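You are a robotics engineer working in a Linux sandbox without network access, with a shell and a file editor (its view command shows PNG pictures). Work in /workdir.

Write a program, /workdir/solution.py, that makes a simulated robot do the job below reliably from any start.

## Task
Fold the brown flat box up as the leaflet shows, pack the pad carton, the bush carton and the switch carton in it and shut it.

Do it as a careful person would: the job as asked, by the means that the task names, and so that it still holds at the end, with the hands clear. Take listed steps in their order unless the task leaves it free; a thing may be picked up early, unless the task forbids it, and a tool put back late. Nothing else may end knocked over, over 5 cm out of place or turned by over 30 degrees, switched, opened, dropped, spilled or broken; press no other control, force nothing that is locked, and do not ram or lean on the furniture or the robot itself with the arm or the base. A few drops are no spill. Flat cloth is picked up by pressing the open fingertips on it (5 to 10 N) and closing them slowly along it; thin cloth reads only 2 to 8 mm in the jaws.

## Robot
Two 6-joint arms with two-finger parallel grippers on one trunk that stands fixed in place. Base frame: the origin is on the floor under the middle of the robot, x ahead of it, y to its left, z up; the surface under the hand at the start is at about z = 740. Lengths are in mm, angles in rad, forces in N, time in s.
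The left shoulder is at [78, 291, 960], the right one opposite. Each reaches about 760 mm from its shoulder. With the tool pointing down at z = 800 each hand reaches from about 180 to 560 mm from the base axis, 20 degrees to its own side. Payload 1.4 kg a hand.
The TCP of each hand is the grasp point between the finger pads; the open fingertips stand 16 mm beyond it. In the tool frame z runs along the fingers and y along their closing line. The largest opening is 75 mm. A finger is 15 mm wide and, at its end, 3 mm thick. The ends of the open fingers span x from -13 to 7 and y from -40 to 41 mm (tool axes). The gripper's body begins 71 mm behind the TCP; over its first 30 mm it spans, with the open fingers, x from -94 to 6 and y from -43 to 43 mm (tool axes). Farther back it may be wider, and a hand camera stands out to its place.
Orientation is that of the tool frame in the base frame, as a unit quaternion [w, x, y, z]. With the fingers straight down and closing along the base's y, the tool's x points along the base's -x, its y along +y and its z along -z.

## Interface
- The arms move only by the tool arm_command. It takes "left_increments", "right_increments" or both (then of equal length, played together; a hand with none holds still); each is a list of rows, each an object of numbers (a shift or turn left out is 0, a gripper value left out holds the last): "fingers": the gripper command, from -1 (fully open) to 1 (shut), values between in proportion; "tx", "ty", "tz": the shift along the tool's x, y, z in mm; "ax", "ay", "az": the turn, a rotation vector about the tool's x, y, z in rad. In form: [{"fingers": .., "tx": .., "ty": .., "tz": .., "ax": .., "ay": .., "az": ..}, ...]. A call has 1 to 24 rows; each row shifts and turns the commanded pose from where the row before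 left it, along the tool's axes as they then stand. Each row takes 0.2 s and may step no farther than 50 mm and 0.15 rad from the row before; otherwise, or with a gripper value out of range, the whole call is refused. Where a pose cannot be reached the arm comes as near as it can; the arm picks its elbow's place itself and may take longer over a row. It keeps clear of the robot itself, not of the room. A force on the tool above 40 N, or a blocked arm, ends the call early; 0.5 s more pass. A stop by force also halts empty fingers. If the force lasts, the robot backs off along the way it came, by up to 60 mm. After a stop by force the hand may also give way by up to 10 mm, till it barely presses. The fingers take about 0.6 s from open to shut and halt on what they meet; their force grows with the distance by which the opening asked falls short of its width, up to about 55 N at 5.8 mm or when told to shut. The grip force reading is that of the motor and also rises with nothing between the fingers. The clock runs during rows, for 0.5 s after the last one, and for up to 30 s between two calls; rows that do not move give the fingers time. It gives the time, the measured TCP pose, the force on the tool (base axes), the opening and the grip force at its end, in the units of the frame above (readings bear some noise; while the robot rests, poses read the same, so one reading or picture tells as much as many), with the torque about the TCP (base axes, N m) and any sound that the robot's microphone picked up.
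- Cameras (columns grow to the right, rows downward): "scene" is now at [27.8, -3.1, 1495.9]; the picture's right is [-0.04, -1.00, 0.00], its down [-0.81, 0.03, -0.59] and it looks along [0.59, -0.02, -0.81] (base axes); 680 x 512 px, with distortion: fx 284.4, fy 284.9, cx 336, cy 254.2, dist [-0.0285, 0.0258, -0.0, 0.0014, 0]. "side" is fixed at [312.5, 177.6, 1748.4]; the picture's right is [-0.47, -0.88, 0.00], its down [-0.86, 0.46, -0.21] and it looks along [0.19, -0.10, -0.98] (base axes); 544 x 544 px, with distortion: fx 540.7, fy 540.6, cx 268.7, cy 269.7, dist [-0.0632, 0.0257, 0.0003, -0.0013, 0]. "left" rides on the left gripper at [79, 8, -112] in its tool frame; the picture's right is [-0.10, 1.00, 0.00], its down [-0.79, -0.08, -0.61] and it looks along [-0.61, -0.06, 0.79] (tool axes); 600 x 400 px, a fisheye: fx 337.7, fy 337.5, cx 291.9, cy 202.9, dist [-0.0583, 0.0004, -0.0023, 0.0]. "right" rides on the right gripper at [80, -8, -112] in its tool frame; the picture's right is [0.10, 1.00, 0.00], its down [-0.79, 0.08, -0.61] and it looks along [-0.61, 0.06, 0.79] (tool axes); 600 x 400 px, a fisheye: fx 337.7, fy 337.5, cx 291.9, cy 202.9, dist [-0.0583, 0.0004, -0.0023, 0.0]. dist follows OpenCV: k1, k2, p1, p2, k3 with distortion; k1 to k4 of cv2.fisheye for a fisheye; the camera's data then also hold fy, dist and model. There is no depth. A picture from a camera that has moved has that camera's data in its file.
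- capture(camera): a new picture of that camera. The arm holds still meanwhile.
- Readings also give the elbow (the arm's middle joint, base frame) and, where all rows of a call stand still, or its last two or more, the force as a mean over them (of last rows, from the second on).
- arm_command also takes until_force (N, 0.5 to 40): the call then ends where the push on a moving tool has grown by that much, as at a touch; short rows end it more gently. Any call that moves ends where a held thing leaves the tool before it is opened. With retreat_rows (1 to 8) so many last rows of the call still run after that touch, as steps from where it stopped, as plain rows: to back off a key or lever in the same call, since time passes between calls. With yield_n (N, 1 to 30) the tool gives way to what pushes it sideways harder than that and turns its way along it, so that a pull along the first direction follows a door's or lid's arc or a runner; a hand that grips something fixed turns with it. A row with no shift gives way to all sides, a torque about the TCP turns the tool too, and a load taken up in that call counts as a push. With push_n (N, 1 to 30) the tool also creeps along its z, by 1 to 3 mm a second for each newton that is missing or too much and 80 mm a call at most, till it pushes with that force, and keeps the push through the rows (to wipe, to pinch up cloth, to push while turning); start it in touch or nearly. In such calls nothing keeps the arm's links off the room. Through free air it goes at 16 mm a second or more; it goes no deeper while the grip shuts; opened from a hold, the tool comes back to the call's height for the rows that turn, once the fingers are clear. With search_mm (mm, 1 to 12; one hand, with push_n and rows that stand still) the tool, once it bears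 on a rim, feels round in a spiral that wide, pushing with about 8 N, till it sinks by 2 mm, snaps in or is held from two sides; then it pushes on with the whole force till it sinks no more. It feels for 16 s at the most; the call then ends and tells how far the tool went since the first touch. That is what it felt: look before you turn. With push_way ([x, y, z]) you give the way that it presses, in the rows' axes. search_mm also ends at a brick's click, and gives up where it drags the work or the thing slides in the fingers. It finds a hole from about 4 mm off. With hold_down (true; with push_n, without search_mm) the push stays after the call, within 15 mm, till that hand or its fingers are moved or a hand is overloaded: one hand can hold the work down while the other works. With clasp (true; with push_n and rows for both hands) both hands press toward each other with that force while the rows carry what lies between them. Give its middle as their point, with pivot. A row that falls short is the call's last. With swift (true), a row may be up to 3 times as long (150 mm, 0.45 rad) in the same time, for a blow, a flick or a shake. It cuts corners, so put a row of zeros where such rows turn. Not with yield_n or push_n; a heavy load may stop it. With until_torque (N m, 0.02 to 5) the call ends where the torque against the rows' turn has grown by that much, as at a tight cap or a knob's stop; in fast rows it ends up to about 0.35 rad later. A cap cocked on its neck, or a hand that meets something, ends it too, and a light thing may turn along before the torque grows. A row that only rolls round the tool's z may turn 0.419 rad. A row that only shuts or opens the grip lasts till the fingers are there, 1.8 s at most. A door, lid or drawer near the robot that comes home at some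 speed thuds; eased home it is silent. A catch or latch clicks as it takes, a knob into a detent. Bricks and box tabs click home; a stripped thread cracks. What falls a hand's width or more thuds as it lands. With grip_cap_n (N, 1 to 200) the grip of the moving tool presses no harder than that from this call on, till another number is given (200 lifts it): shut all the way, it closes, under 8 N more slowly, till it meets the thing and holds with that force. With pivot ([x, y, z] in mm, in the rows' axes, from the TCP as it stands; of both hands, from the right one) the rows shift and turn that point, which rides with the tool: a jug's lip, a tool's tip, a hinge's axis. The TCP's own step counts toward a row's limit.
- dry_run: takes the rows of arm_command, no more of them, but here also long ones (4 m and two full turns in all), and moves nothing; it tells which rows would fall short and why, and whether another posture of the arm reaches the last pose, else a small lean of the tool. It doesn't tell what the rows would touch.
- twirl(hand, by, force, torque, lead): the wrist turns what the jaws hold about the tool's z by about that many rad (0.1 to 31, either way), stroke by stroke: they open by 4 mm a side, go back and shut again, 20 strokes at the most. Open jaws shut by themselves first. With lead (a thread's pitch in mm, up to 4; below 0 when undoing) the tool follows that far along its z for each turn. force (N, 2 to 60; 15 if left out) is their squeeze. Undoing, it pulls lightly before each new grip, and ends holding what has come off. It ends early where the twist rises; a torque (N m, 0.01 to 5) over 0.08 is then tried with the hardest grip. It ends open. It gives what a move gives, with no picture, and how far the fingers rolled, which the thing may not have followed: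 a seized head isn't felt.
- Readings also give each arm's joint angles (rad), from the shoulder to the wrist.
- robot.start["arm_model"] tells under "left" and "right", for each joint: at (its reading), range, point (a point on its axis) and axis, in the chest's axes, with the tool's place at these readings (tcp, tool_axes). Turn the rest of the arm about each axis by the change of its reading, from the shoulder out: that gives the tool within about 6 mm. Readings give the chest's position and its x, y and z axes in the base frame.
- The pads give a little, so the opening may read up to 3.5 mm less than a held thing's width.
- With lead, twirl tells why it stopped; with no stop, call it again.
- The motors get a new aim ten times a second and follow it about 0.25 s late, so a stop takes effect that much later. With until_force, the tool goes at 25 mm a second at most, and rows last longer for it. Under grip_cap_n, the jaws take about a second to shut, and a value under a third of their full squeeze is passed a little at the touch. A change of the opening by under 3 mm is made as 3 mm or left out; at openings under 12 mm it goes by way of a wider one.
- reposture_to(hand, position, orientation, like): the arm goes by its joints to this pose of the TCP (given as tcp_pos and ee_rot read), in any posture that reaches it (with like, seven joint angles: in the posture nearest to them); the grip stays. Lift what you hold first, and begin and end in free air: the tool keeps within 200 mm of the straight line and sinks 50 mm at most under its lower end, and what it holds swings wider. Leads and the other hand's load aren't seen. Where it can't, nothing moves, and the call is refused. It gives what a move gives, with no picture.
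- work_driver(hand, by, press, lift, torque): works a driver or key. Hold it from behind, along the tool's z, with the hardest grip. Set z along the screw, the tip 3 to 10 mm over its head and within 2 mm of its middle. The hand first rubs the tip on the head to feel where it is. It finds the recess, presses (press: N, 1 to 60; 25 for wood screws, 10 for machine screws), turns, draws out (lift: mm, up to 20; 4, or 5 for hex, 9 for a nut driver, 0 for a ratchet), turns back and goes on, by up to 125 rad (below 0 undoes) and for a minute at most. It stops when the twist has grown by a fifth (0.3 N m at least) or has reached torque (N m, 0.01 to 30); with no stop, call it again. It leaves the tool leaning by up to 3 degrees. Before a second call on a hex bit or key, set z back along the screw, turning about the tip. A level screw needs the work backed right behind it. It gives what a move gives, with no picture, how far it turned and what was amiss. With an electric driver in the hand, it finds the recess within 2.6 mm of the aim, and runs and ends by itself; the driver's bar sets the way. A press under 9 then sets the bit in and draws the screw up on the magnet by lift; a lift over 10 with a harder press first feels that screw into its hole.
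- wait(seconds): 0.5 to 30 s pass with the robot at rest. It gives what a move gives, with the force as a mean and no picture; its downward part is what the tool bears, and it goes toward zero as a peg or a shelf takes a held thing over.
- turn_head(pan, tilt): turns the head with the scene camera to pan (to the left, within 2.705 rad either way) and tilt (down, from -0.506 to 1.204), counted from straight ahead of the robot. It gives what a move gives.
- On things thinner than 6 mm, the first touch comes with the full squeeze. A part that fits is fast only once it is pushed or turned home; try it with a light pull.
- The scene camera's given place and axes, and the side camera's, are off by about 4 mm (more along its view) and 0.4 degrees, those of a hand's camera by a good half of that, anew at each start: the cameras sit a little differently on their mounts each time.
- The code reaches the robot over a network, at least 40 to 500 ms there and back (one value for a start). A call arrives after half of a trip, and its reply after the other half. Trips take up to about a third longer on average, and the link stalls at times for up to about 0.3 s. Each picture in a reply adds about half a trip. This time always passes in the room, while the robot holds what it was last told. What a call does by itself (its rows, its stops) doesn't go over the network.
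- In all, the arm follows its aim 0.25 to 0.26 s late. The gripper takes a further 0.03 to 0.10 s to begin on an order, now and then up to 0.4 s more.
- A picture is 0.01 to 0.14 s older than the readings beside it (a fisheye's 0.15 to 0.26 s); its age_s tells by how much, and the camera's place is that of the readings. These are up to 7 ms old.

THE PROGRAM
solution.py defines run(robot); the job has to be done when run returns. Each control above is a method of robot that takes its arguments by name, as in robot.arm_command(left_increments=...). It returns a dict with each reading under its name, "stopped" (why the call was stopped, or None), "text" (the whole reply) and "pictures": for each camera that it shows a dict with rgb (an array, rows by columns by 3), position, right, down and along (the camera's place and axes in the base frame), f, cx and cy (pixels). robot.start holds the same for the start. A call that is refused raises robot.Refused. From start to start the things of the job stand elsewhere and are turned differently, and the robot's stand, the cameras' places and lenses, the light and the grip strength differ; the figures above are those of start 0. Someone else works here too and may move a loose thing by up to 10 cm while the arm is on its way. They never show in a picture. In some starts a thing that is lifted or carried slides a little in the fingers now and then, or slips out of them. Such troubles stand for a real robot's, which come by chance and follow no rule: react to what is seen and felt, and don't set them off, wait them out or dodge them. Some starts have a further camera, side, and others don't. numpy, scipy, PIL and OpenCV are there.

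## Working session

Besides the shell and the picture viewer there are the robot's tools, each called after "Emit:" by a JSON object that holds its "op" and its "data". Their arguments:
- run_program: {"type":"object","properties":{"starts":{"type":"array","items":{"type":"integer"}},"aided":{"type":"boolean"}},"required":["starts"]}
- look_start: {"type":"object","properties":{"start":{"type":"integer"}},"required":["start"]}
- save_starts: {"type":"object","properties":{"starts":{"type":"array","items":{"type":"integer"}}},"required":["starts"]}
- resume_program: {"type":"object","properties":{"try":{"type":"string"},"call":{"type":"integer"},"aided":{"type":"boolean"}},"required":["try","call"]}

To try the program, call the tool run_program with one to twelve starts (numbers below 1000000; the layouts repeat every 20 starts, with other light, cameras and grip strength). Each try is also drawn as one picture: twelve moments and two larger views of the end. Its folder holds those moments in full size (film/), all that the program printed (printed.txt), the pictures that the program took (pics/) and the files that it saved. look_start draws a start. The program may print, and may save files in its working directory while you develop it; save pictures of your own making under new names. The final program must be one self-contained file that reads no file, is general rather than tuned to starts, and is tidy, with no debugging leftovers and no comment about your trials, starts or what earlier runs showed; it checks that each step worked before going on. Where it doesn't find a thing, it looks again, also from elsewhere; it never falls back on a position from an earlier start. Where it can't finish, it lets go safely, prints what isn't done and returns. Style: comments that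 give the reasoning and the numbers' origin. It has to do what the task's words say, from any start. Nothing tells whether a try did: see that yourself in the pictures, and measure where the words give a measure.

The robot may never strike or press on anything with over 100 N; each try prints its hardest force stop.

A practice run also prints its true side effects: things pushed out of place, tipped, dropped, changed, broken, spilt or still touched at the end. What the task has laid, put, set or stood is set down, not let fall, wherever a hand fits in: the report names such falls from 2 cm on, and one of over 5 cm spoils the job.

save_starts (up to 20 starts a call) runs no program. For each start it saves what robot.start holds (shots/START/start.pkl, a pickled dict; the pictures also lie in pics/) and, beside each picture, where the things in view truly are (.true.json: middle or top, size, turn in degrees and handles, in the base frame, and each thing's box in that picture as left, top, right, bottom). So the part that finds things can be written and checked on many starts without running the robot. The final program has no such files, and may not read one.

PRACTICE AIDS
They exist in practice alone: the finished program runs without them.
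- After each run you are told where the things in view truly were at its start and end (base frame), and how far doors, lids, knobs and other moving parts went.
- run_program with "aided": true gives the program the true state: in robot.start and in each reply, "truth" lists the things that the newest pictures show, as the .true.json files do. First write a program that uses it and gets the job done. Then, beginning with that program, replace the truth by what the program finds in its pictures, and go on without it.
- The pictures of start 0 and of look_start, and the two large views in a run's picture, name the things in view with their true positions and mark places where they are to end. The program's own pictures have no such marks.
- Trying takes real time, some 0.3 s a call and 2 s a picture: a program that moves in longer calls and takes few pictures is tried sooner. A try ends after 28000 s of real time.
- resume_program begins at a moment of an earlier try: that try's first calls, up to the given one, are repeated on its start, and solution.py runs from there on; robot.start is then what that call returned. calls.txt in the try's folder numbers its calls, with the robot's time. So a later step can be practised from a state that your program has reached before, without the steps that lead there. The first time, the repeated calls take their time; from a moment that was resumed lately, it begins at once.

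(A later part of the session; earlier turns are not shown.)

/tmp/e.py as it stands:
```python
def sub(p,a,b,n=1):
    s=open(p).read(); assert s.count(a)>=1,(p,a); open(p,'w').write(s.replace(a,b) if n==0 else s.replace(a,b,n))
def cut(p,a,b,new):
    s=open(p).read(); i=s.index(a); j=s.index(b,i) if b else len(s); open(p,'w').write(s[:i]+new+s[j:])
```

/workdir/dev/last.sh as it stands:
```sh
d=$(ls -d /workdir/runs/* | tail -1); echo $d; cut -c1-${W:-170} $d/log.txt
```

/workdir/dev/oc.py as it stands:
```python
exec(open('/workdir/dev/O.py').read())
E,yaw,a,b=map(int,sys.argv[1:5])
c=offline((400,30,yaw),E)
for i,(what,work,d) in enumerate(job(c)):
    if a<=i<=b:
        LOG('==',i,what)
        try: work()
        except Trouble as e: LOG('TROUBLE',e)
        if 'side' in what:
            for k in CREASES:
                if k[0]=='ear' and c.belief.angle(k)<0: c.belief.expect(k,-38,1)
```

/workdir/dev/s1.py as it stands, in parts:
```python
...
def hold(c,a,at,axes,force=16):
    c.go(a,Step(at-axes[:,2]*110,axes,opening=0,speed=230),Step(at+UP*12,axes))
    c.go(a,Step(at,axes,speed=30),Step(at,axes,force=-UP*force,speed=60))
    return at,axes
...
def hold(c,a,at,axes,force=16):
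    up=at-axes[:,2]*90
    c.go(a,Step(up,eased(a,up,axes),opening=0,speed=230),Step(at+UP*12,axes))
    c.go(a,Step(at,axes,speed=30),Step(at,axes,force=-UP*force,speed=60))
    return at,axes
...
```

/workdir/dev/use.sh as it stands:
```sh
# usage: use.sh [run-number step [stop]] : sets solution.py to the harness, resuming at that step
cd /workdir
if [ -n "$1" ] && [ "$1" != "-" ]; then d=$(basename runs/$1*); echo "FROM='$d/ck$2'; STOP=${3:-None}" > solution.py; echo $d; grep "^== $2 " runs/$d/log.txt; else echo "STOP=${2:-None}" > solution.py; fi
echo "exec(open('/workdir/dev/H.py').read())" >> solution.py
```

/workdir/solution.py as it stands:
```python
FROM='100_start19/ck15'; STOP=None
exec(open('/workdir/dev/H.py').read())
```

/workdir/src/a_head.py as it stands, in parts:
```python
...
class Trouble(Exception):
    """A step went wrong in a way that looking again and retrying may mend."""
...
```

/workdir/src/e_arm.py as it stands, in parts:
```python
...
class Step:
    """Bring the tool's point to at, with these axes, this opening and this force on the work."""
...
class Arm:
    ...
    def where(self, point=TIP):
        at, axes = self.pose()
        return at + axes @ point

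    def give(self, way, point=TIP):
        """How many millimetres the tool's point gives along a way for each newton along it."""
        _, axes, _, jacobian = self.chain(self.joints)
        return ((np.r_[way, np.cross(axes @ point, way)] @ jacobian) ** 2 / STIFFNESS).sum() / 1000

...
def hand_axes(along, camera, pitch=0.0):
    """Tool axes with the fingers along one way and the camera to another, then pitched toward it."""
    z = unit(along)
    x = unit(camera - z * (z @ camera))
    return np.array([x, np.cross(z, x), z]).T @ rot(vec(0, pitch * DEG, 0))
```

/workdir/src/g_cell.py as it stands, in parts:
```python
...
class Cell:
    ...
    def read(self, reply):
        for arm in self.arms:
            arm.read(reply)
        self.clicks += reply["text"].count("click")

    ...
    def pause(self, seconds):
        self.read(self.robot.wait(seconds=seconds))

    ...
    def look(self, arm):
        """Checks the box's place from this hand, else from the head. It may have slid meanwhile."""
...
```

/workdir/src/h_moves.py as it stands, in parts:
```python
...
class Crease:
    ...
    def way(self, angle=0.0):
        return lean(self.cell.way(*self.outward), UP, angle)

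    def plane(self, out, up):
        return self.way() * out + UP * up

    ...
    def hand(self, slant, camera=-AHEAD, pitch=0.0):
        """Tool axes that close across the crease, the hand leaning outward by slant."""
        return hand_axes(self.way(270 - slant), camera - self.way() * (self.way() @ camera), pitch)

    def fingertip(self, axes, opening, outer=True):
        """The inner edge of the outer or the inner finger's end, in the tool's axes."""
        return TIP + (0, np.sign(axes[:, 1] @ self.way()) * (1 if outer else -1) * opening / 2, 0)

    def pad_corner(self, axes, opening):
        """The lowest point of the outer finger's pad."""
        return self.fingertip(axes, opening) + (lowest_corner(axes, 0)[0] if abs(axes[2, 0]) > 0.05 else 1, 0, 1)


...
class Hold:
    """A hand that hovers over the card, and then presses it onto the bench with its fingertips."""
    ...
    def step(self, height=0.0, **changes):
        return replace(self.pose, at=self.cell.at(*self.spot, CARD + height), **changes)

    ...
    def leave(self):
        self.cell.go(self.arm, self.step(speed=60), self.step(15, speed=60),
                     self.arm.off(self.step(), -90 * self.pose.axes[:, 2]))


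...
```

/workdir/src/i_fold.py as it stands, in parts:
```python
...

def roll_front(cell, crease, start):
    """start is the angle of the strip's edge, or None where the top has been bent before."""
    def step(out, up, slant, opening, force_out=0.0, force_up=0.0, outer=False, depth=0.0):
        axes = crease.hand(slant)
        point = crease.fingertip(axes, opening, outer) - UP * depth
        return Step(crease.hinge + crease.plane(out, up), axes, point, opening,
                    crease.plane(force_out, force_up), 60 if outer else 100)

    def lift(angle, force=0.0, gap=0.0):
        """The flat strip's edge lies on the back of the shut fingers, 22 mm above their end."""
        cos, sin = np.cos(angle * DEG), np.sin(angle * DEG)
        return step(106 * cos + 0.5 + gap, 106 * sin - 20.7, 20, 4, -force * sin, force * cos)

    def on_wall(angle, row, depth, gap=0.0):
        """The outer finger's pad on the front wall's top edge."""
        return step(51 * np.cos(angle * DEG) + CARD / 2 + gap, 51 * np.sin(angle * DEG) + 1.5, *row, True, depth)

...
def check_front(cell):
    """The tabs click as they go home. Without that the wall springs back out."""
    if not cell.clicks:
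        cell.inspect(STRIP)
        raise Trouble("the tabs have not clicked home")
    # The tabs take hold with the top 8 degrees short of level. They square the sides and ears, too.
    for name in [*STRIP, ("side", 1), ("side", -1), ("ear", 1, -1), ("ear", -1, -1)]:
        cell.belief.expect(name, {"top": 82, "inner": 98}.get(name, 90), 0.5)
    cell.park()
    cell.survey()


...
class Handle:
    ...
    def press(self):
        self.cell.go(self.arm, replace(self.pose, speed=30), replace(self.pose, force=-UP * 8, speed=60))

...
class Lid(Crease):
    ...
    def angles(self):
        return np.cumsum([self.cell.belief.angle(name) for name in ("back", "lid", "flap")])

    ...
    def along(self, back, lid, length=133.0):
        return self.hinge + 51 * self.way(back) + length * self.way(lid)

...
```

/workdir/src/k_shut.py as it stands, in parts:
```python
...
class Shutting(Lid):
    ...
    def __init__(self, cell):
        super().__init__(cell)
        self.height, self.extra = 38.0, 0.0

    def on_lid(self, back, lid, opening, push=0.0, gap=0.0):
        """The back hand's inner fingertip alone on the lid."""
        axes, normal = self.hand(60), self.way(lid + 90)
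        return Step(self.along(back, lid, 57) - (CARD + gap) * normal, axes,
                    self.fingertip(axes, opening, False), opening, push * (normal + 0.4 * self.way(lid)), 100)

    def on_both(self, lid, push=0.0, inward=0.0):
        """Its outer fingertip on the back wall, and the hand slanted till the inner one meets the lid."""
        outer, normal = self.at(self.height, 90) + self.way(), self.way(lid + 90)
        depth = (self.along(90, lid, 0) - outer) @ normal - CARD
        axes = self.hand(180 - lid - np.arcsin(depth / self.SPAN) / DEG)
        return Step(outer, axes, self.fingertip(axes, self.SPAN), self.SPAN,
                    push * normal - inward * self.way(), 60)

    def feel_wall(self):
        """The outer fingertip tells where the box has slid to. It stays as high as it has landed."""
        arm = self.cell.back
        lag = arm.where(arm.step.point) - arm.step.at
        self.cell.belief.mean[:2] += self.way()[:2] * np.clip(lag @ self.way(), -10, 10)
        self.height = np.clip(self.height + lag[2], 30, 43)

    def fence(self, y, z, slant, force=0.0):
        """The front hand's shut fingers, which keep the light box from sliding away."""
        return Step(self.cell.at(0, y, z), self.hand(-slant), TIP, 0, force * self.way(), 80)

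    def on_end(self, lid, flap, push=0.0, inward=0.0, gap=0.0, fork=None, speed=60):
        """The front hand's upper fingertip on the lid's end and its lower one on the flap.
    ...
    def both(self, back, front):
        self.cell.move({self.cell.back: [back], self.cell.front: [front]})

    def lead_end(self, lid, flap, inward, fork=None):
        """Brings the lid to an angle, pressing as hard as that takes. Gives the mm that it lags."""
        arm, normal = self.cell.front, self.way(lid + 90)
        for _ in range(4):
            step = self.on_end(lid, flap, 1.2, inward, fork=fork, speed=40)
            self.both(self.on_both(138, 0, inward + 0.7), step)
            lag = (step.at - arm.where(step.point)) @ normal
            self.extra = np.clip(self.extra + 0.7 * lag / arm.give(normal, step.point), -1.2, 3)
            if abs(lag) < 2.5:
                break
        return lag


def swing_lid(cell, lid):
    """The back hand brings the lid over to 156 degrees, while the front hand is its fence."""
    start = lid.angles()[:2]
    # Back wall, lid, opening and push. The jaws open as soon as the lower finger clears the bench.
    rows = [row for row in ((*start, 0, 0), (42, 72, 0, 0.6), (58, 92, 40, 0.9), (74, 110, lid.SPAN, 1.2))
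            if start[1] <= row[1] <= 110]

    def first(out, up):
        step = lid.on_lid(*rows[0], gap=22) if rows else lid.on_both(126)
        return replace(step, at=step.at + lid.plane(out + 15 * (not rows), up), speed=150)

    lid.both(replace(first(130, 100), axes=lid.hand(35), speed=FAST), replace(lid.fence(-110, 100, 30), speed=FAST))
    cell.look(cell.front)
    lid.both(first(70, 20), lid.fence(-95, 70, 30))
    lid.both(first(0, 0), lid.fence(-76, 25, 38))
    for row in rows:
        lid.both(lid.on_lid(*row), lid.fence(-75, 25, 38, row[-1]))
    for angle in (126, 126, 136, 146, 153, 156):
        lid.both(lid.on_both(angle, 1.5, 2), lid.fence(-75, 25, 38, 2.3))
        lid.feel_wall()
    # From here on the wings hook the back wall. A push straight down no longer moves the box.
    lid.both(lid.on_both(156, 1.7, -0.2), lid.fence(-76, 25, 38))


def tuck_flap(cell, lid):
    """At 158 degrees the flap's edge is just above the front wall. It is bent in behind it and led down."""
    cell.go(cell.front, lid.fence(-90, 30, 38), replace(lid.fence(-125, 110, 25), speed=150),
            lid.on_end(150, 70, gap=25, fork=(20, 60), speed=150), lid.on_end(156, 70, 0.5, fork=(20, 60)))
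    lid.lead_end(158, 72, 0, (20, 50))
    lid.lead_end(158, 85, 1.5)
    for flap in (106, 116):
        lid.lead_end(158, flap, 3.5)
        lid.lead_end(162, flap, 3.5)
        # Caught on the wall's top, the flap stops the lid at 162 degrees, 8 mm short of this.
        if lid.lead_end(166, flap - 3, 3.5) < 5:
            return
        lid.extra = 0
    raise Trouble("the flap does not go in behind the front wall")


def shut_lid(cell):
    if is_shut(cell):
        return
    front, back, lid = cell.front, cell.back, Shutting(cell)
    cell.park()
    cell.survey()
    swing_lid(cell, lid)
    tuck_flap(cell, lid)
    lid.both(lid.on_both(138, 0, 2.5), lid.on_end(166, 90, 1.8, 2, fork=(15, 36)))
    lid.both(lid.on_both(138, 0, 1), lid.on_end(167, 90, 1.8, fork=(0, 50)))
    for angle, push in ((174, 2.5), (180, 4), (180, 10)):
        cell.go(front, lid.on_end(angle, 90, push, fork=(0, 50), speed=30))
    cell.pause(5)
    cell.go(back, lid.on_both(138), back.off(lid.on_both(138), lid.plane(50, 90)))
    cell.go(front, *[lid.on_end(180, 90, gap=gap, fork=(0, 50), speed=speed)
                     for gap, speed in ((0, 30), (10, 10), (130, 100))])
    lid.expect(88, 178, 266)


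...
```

```bash
cd /workdir; sh dev/last.sh | head -70
```

```text
/workdir/runs/101_start19
from 100_start19/ck15
== 15 shut the lid call 463 t 0 real 0
shut_lid:114 f e[2,-1,1] o64 F[1,1,-1] b e[1,2,-2] o40 F[2,-1,-1] #464 box [370, -2, 741] -180.0 t0 front=90 top=82 inner=97 back=27 lid=14 flap=70 w+=91 w-=92 e++=90 e-+
   fit p465 225 dbox [1.8 1.8] 0.2 front:96/90 lid:19/14 w-:97/92 e-+:103/91
swing_lid:81 b e[-1,2,0] o0 F[1,1,0] f e[-2,0,0] o24 F[1,-1,1] #466 s+=90 s-=89
   fit p467 159 dbox [ 0.7 -0.1] -0.3 front:96/90 lid:19/14 s+:87/90 s-:93/89 w-:95/92 e-+:103/91
swing_lid:83 b e[2,0,0] o0 F[1,0,0] f e[2,-1,0] o0 F[0,0,2] #468 
swing_lid:84 b e[1,0,-3] o0 F[-2,0,0] f e[1,-2,0] o0 F[0,1,2] #469 
swing_lid:86 b e[1,0,-3] o0 F[-1,2,-1] f e[2,-2,-1] o0 F[1,0,1] #470 
swing_lid:86 b e[1,0,-2] o0 F[-2,2,-2] f e[3,0,0] o0 F[1,-1,1] #471 back=48
swing_lid:86 b e[0,0,0] o40 F[-2,1,-1] f e[2,0,0] o0 F[2,-1,0] #472 box [370, -3, 741] -180.0 t0 back=63 lid=23
swing_lid:86 b e[0,-1,5] o68 F[0,2,2] f e[2,1,0] o0 F[1,-1,0] #473 box [371, -3, 741] -180.0 t0 back=76 lid=28
swing_lid:88 b e[1,-2,3] o68 F[2,2,3] f e[1,2,1] o0 F[0,-2,-1] #474 box [371, -5, 741] -180.0 t0 back=90 lid=31
swing_lid:88 b e[3,-1,0] o68 F[1,1,-3] f e[2,2,1] o0 F[0,-1,-1] #475 box [370, -3, 742] -180.0 t0 lid=33
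swing_lid:88 b e[2,-1,0] o68 F[0,2,-2] f e[2,2,1] o0 F[-1,-2,-1] #476 box [370, -2, 742] -180.0 t0 lid=43
swing_lid:88 b e[2,-2,0] o68 F[2,4,-1] f e[3,1,1] o0 F[0,-1,0] #477 box [370, 0, 742] -179.0 t0 lid=53
swing_lid:88 b e[2,-2,-1] o68 F[1,4,0] f e[3,1,0] o0 F[-1,-1,-1] #478 box [370, 2, 741] -179.0 t0 lid=59 pad[366, 1, 751, 91, 0] bush[429, 2, 753, -89, 0] switch[312, 2, 
swing_lid:88 b e[1,-2,1] o68 F[-1,2,1] f e[3,1,0] o0 F[-2,-1,-2] #479 box [370, 4, 741] -179.0 t0 lid=62
swing_lid:91 b e[2,0,0] o68 F[3,3,2] f e[4,-1,-1] o0 F[-3,1,-2] #480 
tuck_flap:96 f e[3,2,2] o60 F[-1,2,1] #481 lid=64
lead_end:62 b e[-2,-1,3] o68 F[0,-2,2] f e[3,-1,0] o51 F[2,-1,1] #482 box [370, 7, 741] -179.0 t0 lid=68 pad[367, 5, 751, 91, 0] bush[429, 6, 753, -89, 0] switch[312, 6, 
lead_end:62 b e[-1,-4,3] o68 F[1,1,0] f e[2,0,-3] o37 F[-2,1,0] #483 flap=90
lead_end:62 b e[-1,-4,3] o68 F[0,3,0] f e[3,0,-3] o37 F[-1,0,1] #484 
lead_end:62 b e[-1,-4,3] o68 F[1,2,0] f e[3,0,-2] o37 F[0,-1,1] #485 
lead_end:62 b e[-2,-4,4] o68 F[0,4,-1] f e[3,0,1] o31 F[-3,-3,1] #486 box [371, 8, 741] -179.0 t0 flap=112
lead_end:62 b e[-2,-4,4] o68 F[1,4,0] f e[3,1,3] o31 F[1,-3,2] #487 lid=72 flap=114
lead_end:62 b e[-2,-4,4] o68 F[0,3,-2] f e[4,1,2] o31 F[0,-3,2] #488 
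lead_end:62 b e[-2,-4,4] o68 F[0,4,-1] f e[3,0,1] o31 F[0,-2,3] #489 box [371, 8, 742] -179.0 t0 lid=76 flap=111
shut_lid:118 b e[-2,-5,4] o68 F[0,1,0] f e[2,6,3] o36 F[2,-1,1] #490 box [371, 9, 741] -179.0 t0 lid=73 flap=98
shut_lid:119 b e[-2,-5,4] o68 F[-1,0,0] f e[1,7,6] o50 F[2,-1,2] #491 box [371, 14, 741] -179.0 t0 flap=94 pad[367, 12, 751, 91, 0] bush[430, 13, 753, -89, 0] switch[313,
shut_lid:121 f e[0,12,18] o50 F[-3,2,12] #492 back=86 lid=76 flap=90
shut_lid:121 f e[0,13,29] o50 F[-1,1,19] #493 
shut_lid:121 f e[0,13,29] o50 F[0,0,24] #494 
shut_lid:123 b e[1,3,-2] o68 F[1,-1,-2] #496 top=86 inner=93
shut_lid:124 f e[3,-1,-3] o50 F[2,-1,-1] #497 box [369, 41, 741] -179.0 t0 back=50 lid=44 flap=73 e-+=89 pad[365, 40, 751, 92, 0] bush[428, 41, 753, -88, 0] switch[311, 4
sights:166 f e[2,-2,2] o50 F[1,1,-1] b e[2,0,-1] o68 F[3,-2,0] #498 
   fit p499 0 dbox [  1.7 -33.3] -1.3 front:96/89 top:82/86 inner:98/93 back:88/50 lid:90/44 flap:88/73 s+:87/90 w-:95/92
   fit p499 195 dbox [0.6 0.3] -1.0 front:96/89 top:82/86 inner:98/93 lid:47/44 flap:87/73 s+:87/90 w-:95/92
sights:175 f e[1,-1,0] o75 F[3,-3,-2] #500 
sights:177 f e[3,-1,1] o75 F[2,2,-1] #502 e+-=90
sights:175 b e[0,2,-1] o75 F[1,2,-1] #503 
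sights:177 b e[3,-2,-1] o75 F[3,-2,-2] #505 
   scan {'back': (51, 49.5), 'lid': (45, 44.0)}
   fit p504 193 dbox [0.5 0.3] -1.0 front:96/89 top:82/86 inner:98/93 lid:47/44 flap:87/73 s+:87/90 w-:95/92 e+-:99/90
   fit p504 142 dbox [ 1.  -1.2] -0.6 front:96/89 top:82/86 inner:98/93 flap:87/73 s+:87/90 w-:96/92 e+-:99/90
   fit p504 0 dbox [ 1.  -1.2] -0.6 front:96/89 top:82/86 inner:98/93 flap:87/73 s+:87/90 w-:96/92 e+-:99/90
PRINT shut the lid: the lid stands 85 degrees open
back_off:110 f e[3,0,1] o75 F[1,0,-2] #506 
back_off:110 b e[1,1,-2] o75 F[0,0,-1] #507 
back_off:112 f e[1,-1,-1] o75 F[-1,-1,1] b e[-1,2,-3] o75 F[-2,1,1] #508 
shut_lid:114 f e[2,-1,-2] o75 F[1,-1,1] b e[-1,2,-3] o75 F[1,0,1] #509 
   fit p510 186 dbox [ 1.1 -0.1] -0.4 front:96/89 top:82/86 inner:98/93 flap:86/73 s+:87/90 w-:96/92 e+-:100/90
swing_lid:81 b e[-2,2,-1] o42 F[2,1,0] f e[2,-1,-1] o42 F[1,0,0] #511 
   fit p512 138 dbox [-0.7  0.2] -0.4 front:96/89 top:82/86 inner:98/93 flap:77/73 s+:87/90 s-:93/89 w-:95/92 e-+:102/89
swing_lid:83 b e[0,1,-1] o0 F[-2,1,2] f e[4,-1,-2] o0 F[-2,0,0] #513 
swing_lid:84 b e[0,1,0] o0 F[0,1,1] f e[3,-2,1] o0 F[0,0,1] #514 
swing_lid:86 b e[2,0,-1] o0 F[1,0,0] f e[6,-2,-2] o0 F[1,0,0] #515 
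swing_lid:86 b e[2,-1,4] o68 F[-2,0,0] f e[5,0,-1] o0 F[0,-1,0] #516 box [369, 40, 741] -179.0 t0 back=64 lid=49
swing_lid:88 b e[1,-2,11] o68 F[1,6,6] f e[3,2,1] o0 F[1,-2,1] #517 box [370, 38, 741] -179.0 t0 back=90 lid=47
swing_lid:88 b e[0,-2,7] o68 F[0,4,1] f e[2,1,1] o0 F[0,-1,-1] #518 box [370, 40, 741] -179.0 t0 
swing_lid:88 b e[0,-1,7] o68 F[-1,4,1] f e[2,2,1] o0 F[0,-2,0] #519 box [370, 41, 741] -179.0 t0 
swing_lid:88 b e[0,-1,7] o68 F[0,4,2] f e[2,2,1] o0 F[-1,-2,0] #520 box [370, 42, 741] -179.0 t0 
swing_lid:88 b e[-1,0,7] o68 F[3,5,2] f e[2,3,1] o0 F[-1,-1,0] #521 box [370, 43, 741] -179.0 t0 lid=55
swing_lid:88 b e[-1,-1,7] o68 F[4,7,5] f e[2,2,1] o0 F[-1,-1,0] #522 lid=57
swing_lid:91 b e[-1,0,7] o68 F[0,1,6] f e[3,0,1] o0 F[0,1,-1] #523 box [370, 44, 741] -179.0 t0 
tuck_flap:96 f e[4,0,-1] o60 F[2,0,0] #524 lid=66
lead_end:62 b e[0,-1,7] o68 F[-2,1,2] f e[5,-2,-4] o52 F[0,0,1] #525 box [370, 45, 741] -179.0 t0 lid=71 switch[312, 44, 754, 91, 0]
lead_end:62 b e[0,-1,7] o68 F[-1,1,3] f e[5,-2,-5] o52 F[2,-1,1] #526  pad[366, 44, 751, 91, 0] bush[429, 45, 753, -89, 0]
lead_end:62 b e[0,-1,7] o68 F[-1,1,2] f e[5,-2,-5] o52 F[1,-1,1] #527 
```

```bash
cd /workdir; sh dev/last.sh | tail -n +71
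```

```text
lead_end:62 b e[-1,-1,7] o68 F[-1,0,2] f e[5,-2,-5] o52 F[1,0,0] #528 
lead_end:62 b e[-1,-3,7] o68 F[1,2,1] f e[4,2,0] o37 F[-3,0,1] #529 box [370, 47, 741] -179.0 t0 lid=67 flap=93
lead_end:62 b e[-1,-5,8] o68 F[2,4,1] f e[5,1,1] o32 F[0,-3,3] #530 box [371, 49, 741] -179.0 t0 flap=112 switch[313, 48, 754, 91, 0]
lead_end:62 b e[-1,-5,8] o68 F[1,5,0] f e[5,1,2] o32 F[1,-2,1] #531 lid=71
lead_end:62 b e[-1,-6,8] o68 F[0,3,-1] f e[5,1,1] o32 F[0,-2,3] #532 
lead_end:62 b e[-1,-6,8] o68 F[1,4,0] f e[5,0,1] o31 F[-1,-3,1] #533 lid=76 flap=110
shut_lid:118 b e[-1,-6,9] o68 F[1,2,0] f e[2,5,1] o37 F[1,-1,1] #534 flap=98 pad[367, 48, 751, 91, 0] bush[430, 49, 753, -89, 0]
shut_lid:119 b e[-2,-6,9] o68 F[0,1,0] f e[0,3,2] o50 F[1,0,1] #535 box [371, 55, 741] -179.0 t0 back=89 pad[368, 53, 751, 91, 0] bush[431, 54, 753, -89, 0] switch[313, 5
shut_lid:121 f e[0,1,-1] o50 F[3,0,1] #536 lid=85 flap=94
shut_lid:121 f e[-1,0,-4] o50 F[0,1,4] #537 back=90 lid=92 flap=88 e-+=91
shut_lid:121 f e[-1,1,-3] o50 F[-1,0,10] #538 
shut_lid:123 b e[2,0,-6] o68 F[-1,0,-2] #540 
shut_lid:124 f e[2,-1,-2] o50 F[1,0,-1] #541 back=88
sights:166 f e[4,-1,-2] o50 F[0,1,-1] b e[2,-1,-2] o68 F[1,-1,-1] #542 
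   fit p543 166 dbox [-0.9 -0.9] -0.2 front:96/89 top:82/86 inner:98/93 lid:90/93 s+:87/90
sights:175 f e[1,0,-2] o75 F[-1,1,0] #544 
sights:177 f e[3,0,1] o75 F[3,3,-2] #546 
sights:175 b e[1,1,0] o75 F[2,3,-3] #547 
sights:177 b e[1,1,-1] o75 F[3,-2,-2] #549 
   scan {'back': (88, 87.6), 'lid': (86, 92.8)}
   fit p548 173 dbox [-0.   1.1] -0.1 front:96/89 top:82/86 inner:98/93 lid:89/93 s+:87/90
   fit p548 177 dbox [0.7 0.6] -0.2 front:96/89 top:82/86 inner:98/93 s+:87/90
   fit p548 175 dbox [1. 1.] -0.2 front:96/89 top:83/86 inner:98/93 s+:87/90
END #550 box [371, 55, 741] -179.0 t0 front=89 top=86 inner=93 lid=93 flap=87 s+=90 w+=91  pad[368, 53, 751, 91, 0] bush[431, 54, 753, -89, 0] switch[313, 54, 754, 92, 0]
```

View /workdir/runs/101_start19/film.png

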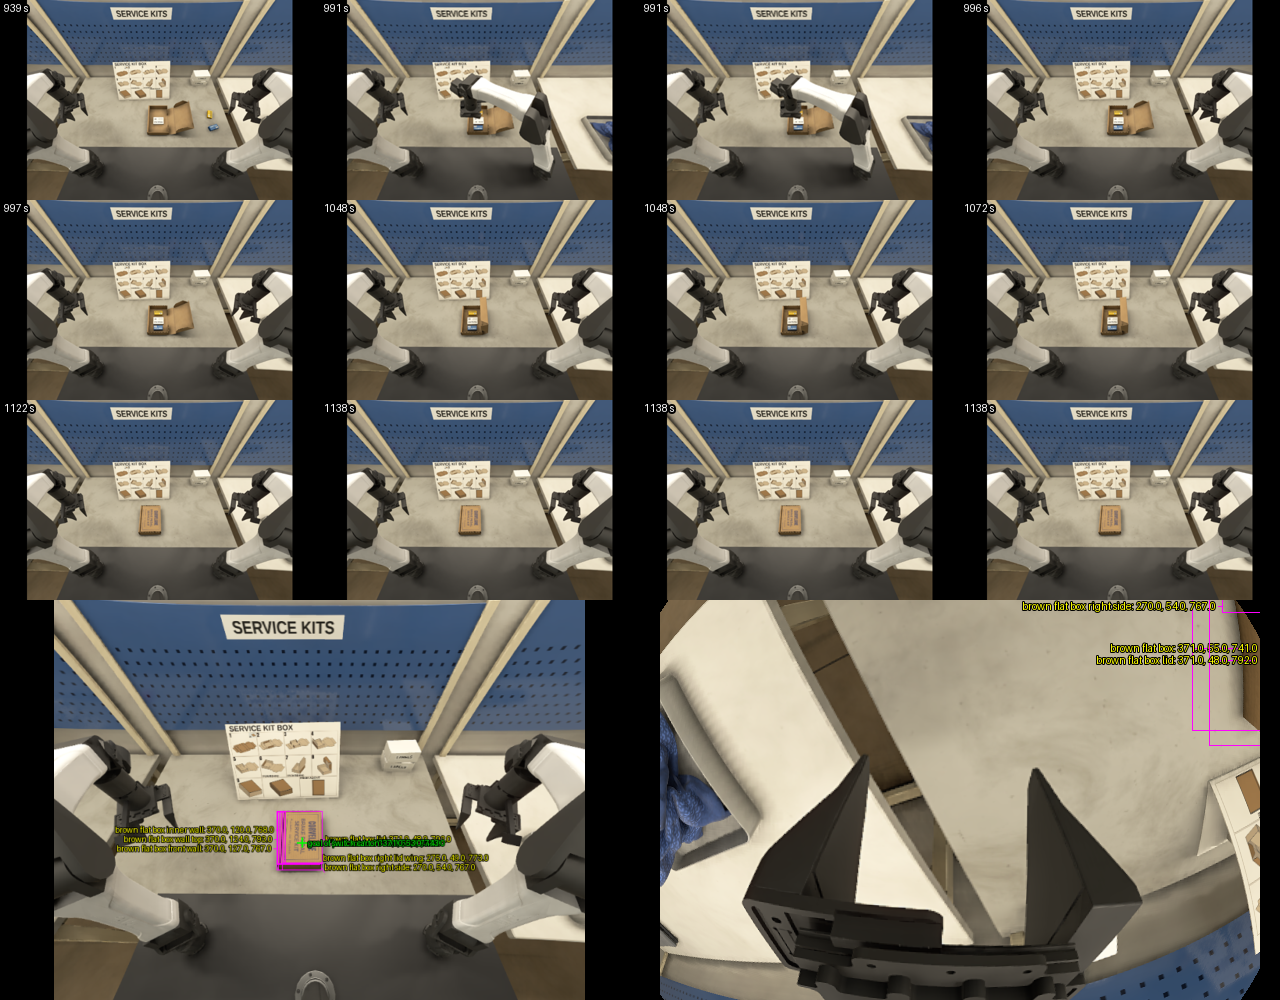

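```bash
cd /workdir; cat > /tmp/p1.py <<'E'
exec(open('/tmp/e.py').read())
k='src/k_shut.py'
cut(k,'    def on_lid(','    def on_both(','''    def on_lid(self, back, lid, push=0.0, gap=0.0):
        """The back hand's inner fingertip on the lid. The outer one stays 16 mm off the bench."""
        axes, normal = self.hand(60), self.way(lid + 90)
        at = self.along(back, lid, 46) - (CARD + gap) * normal
        opening = np.clip((at[2] - TABLE - 16) / np.sin(60 * DEG), 0, self.SPAN)
        return Step(at, axes, self.fingertip(axes, opening, False), opening, push * normal, 100)

''')
sub(k,'30, 43)','28, 48)')
cut(k,'    def lead_end(','def tuck_flap','''    def lead_end(self, lid, flap, inward, fork=None):
        """Brings the lid to an angle, pressing as hard as that takes. Gives the mm that it lags."""
        arm, normal = self.cell.front, self.way(lid + 90)
        for _ in range(4):
            step = self.on_end(lid, flap, self.push, inward, fork=fork, speed=40)
            self.both(self.on_both(138, 0, inward + 0.5), step)
            lag = (step.at - arm.where(step.point)) @ normal
            if -4 < lag < 2.5:
                break
            self.push = np.clip(self.push + 0.7 * lag / arm.give(normal, step.point), 0, 4)
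        return lag


def swing_lid(cell, lid):
    """The back hand brings the lid over to about 155 degrees, while the front hand is its fence."""
    start = lid.angles()[:2]
    rows = [row for row in ((*start, 0), (44, 72, 0.6), (60, 92, 0.9), (74, 108, 1.2)) if start[1] <= row[1] < 110]

    def first(out, up):
        step = lid.on_lid(*rows[0], gap=22) if rows else lid.on_both(126)
        return replace(step, at=step.at + lid.plane(out + 25 * (not rows), up), speed=150)

    lid.both(replace(first(130, 100), axes=lid.hand(35), speed=FAST), replace(lid.fence(-110, 100, 30), speed=FAST))
    cell.look(cell.front)
    lid.both(first(70, 20), lid.fence(-95, 70, 30))
    lid.both(first(0, 0), lid.fence(-76, 25, 38))
    for row in rows:
        lid.both(lid.on_lid(*row), lid.fence(-75, 25, 38, row[-1]))
    # Arm and wrist give a little, which leaves the lid 4 degrees behind these angles.
    for angle, push in ((126, 0.7), (126, 0.7), (137, 1.2), (148, 1.5), (155, 1.7), (159, 1.7)):
        lid.both(lid.on_both(angle, push, 2), lid.fence(-75, 25, 38, 2.7))
        lid.feel_wall()
    # From here on the wings hook the back wall. A push straight down no longer moves the box.
    lid.both(lid.on_both(159, 1.7, -0.2), lid.fence(-76, 25, 38))


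''')
sub(k,'self.height, self.extra = 38.0, 0.0','self.height, self.push = 38.0, 0.6')
sub(k,'''opening,
                    (push + self.extra * (push > 0)) * normal + inward * self.way(), speed)''','''opening, push * normal + inward * self.way(), speed)''')
sub(k,'lid.on_end(156, 70, 0.5, fork','lid.on_end(156, 70, fork')
sub(k,'lid.extra = 0','lid.push = 0.6')
cut(k,"    lid.both(lid.on_both(138, 0, 2.5)","    cell.pause(5)",'''    # Pressed harder, the lid goes down as fast as the lower finger makes way.
    lid.both(lid.on_both(138, 0, 3), lid.on_end(167, 100, 3, 3))
    lid.both(lid.on_both(138, 0, 2), lid.on_end(170, 90, 3, 1.5, fork=(15, 36)))
    lid.push = 2.5
    if lid.lead_end(175, 90, 0, (0, 50)) > 10:
        raise Trouble("the lid does not go down")
    cell.go(front, *[lid.on_end(180, 90, push, fork=(0, 50), speed=30) for push in (4, 10)])
''')
i='src/i_fold.py'
sub(i,'''    roll_front(cell, crease, start)
    hold.leave()
''','''    roll_front(cell, crease, start)
    hold.leave()
    if cell.clicks:
        # The tabs click with the top 8 degrees short of level. A firm press seats them fully.
        top = Hold(cell, arm, (0, -66), hand_axes(-UP, cell.way(0, -1)), 0, 55)
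        top.press(24)
        cell.pause(5)
        top.leave()
''')
sub(i,'''    # The tabs take hold with the top 8 degrees short of level. They square the sides and ears, too.
''','''    # Once home, they square the sides and the ears, too.
''')
sub(i,'''{"top": 82, "inner": 98}''','''{"top": 85, "inner": 95}''')
h='src/h_moves.py'
sub(h,'''axes, opening):
        self.cell, self.arm, self.spot = cell, arm, spot''','''axes, opening, height=CARD):
        self.cell, self.arm, self.spot, self.height = cell, arm, spot, height''')
sub(h,'*self.spot, CARD + height)','*self.spot, self.height + height)')
E
python3 /tmp/p1.py; for E in 290 235; do python3 dev/oc.py $E 180 4 8; cut -c1-150 log.txt | head -30; done
```

```text
== 4 fold up the far side
== 5 fold up the near side
   54 lift:148 cmd:2
   55 lift:148 cmd:1
== 6 fold in the front ears
== 7 fold in the back ears
   99 roll_over:209 hands:5.3,cam,arm
   100 roll_over:212 hands:7.8,cam,gear
== 8 roll the front wall over
== 4 fold up the far side
== 5 fold up the near side
== 6 fold in the front ears
== 7 fold in the back ears
   99 roll_over:209 hands:5.3,cam,arm
   100 roll_over:212 hands:7.8,cam,gear
== 8 roll the front wall over
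```

```bash
cd /workdir; sh dev/use.sh; cat solution.py
```

```text
STOP=None
exec(open('/workdir/dev/H.py').read())
```

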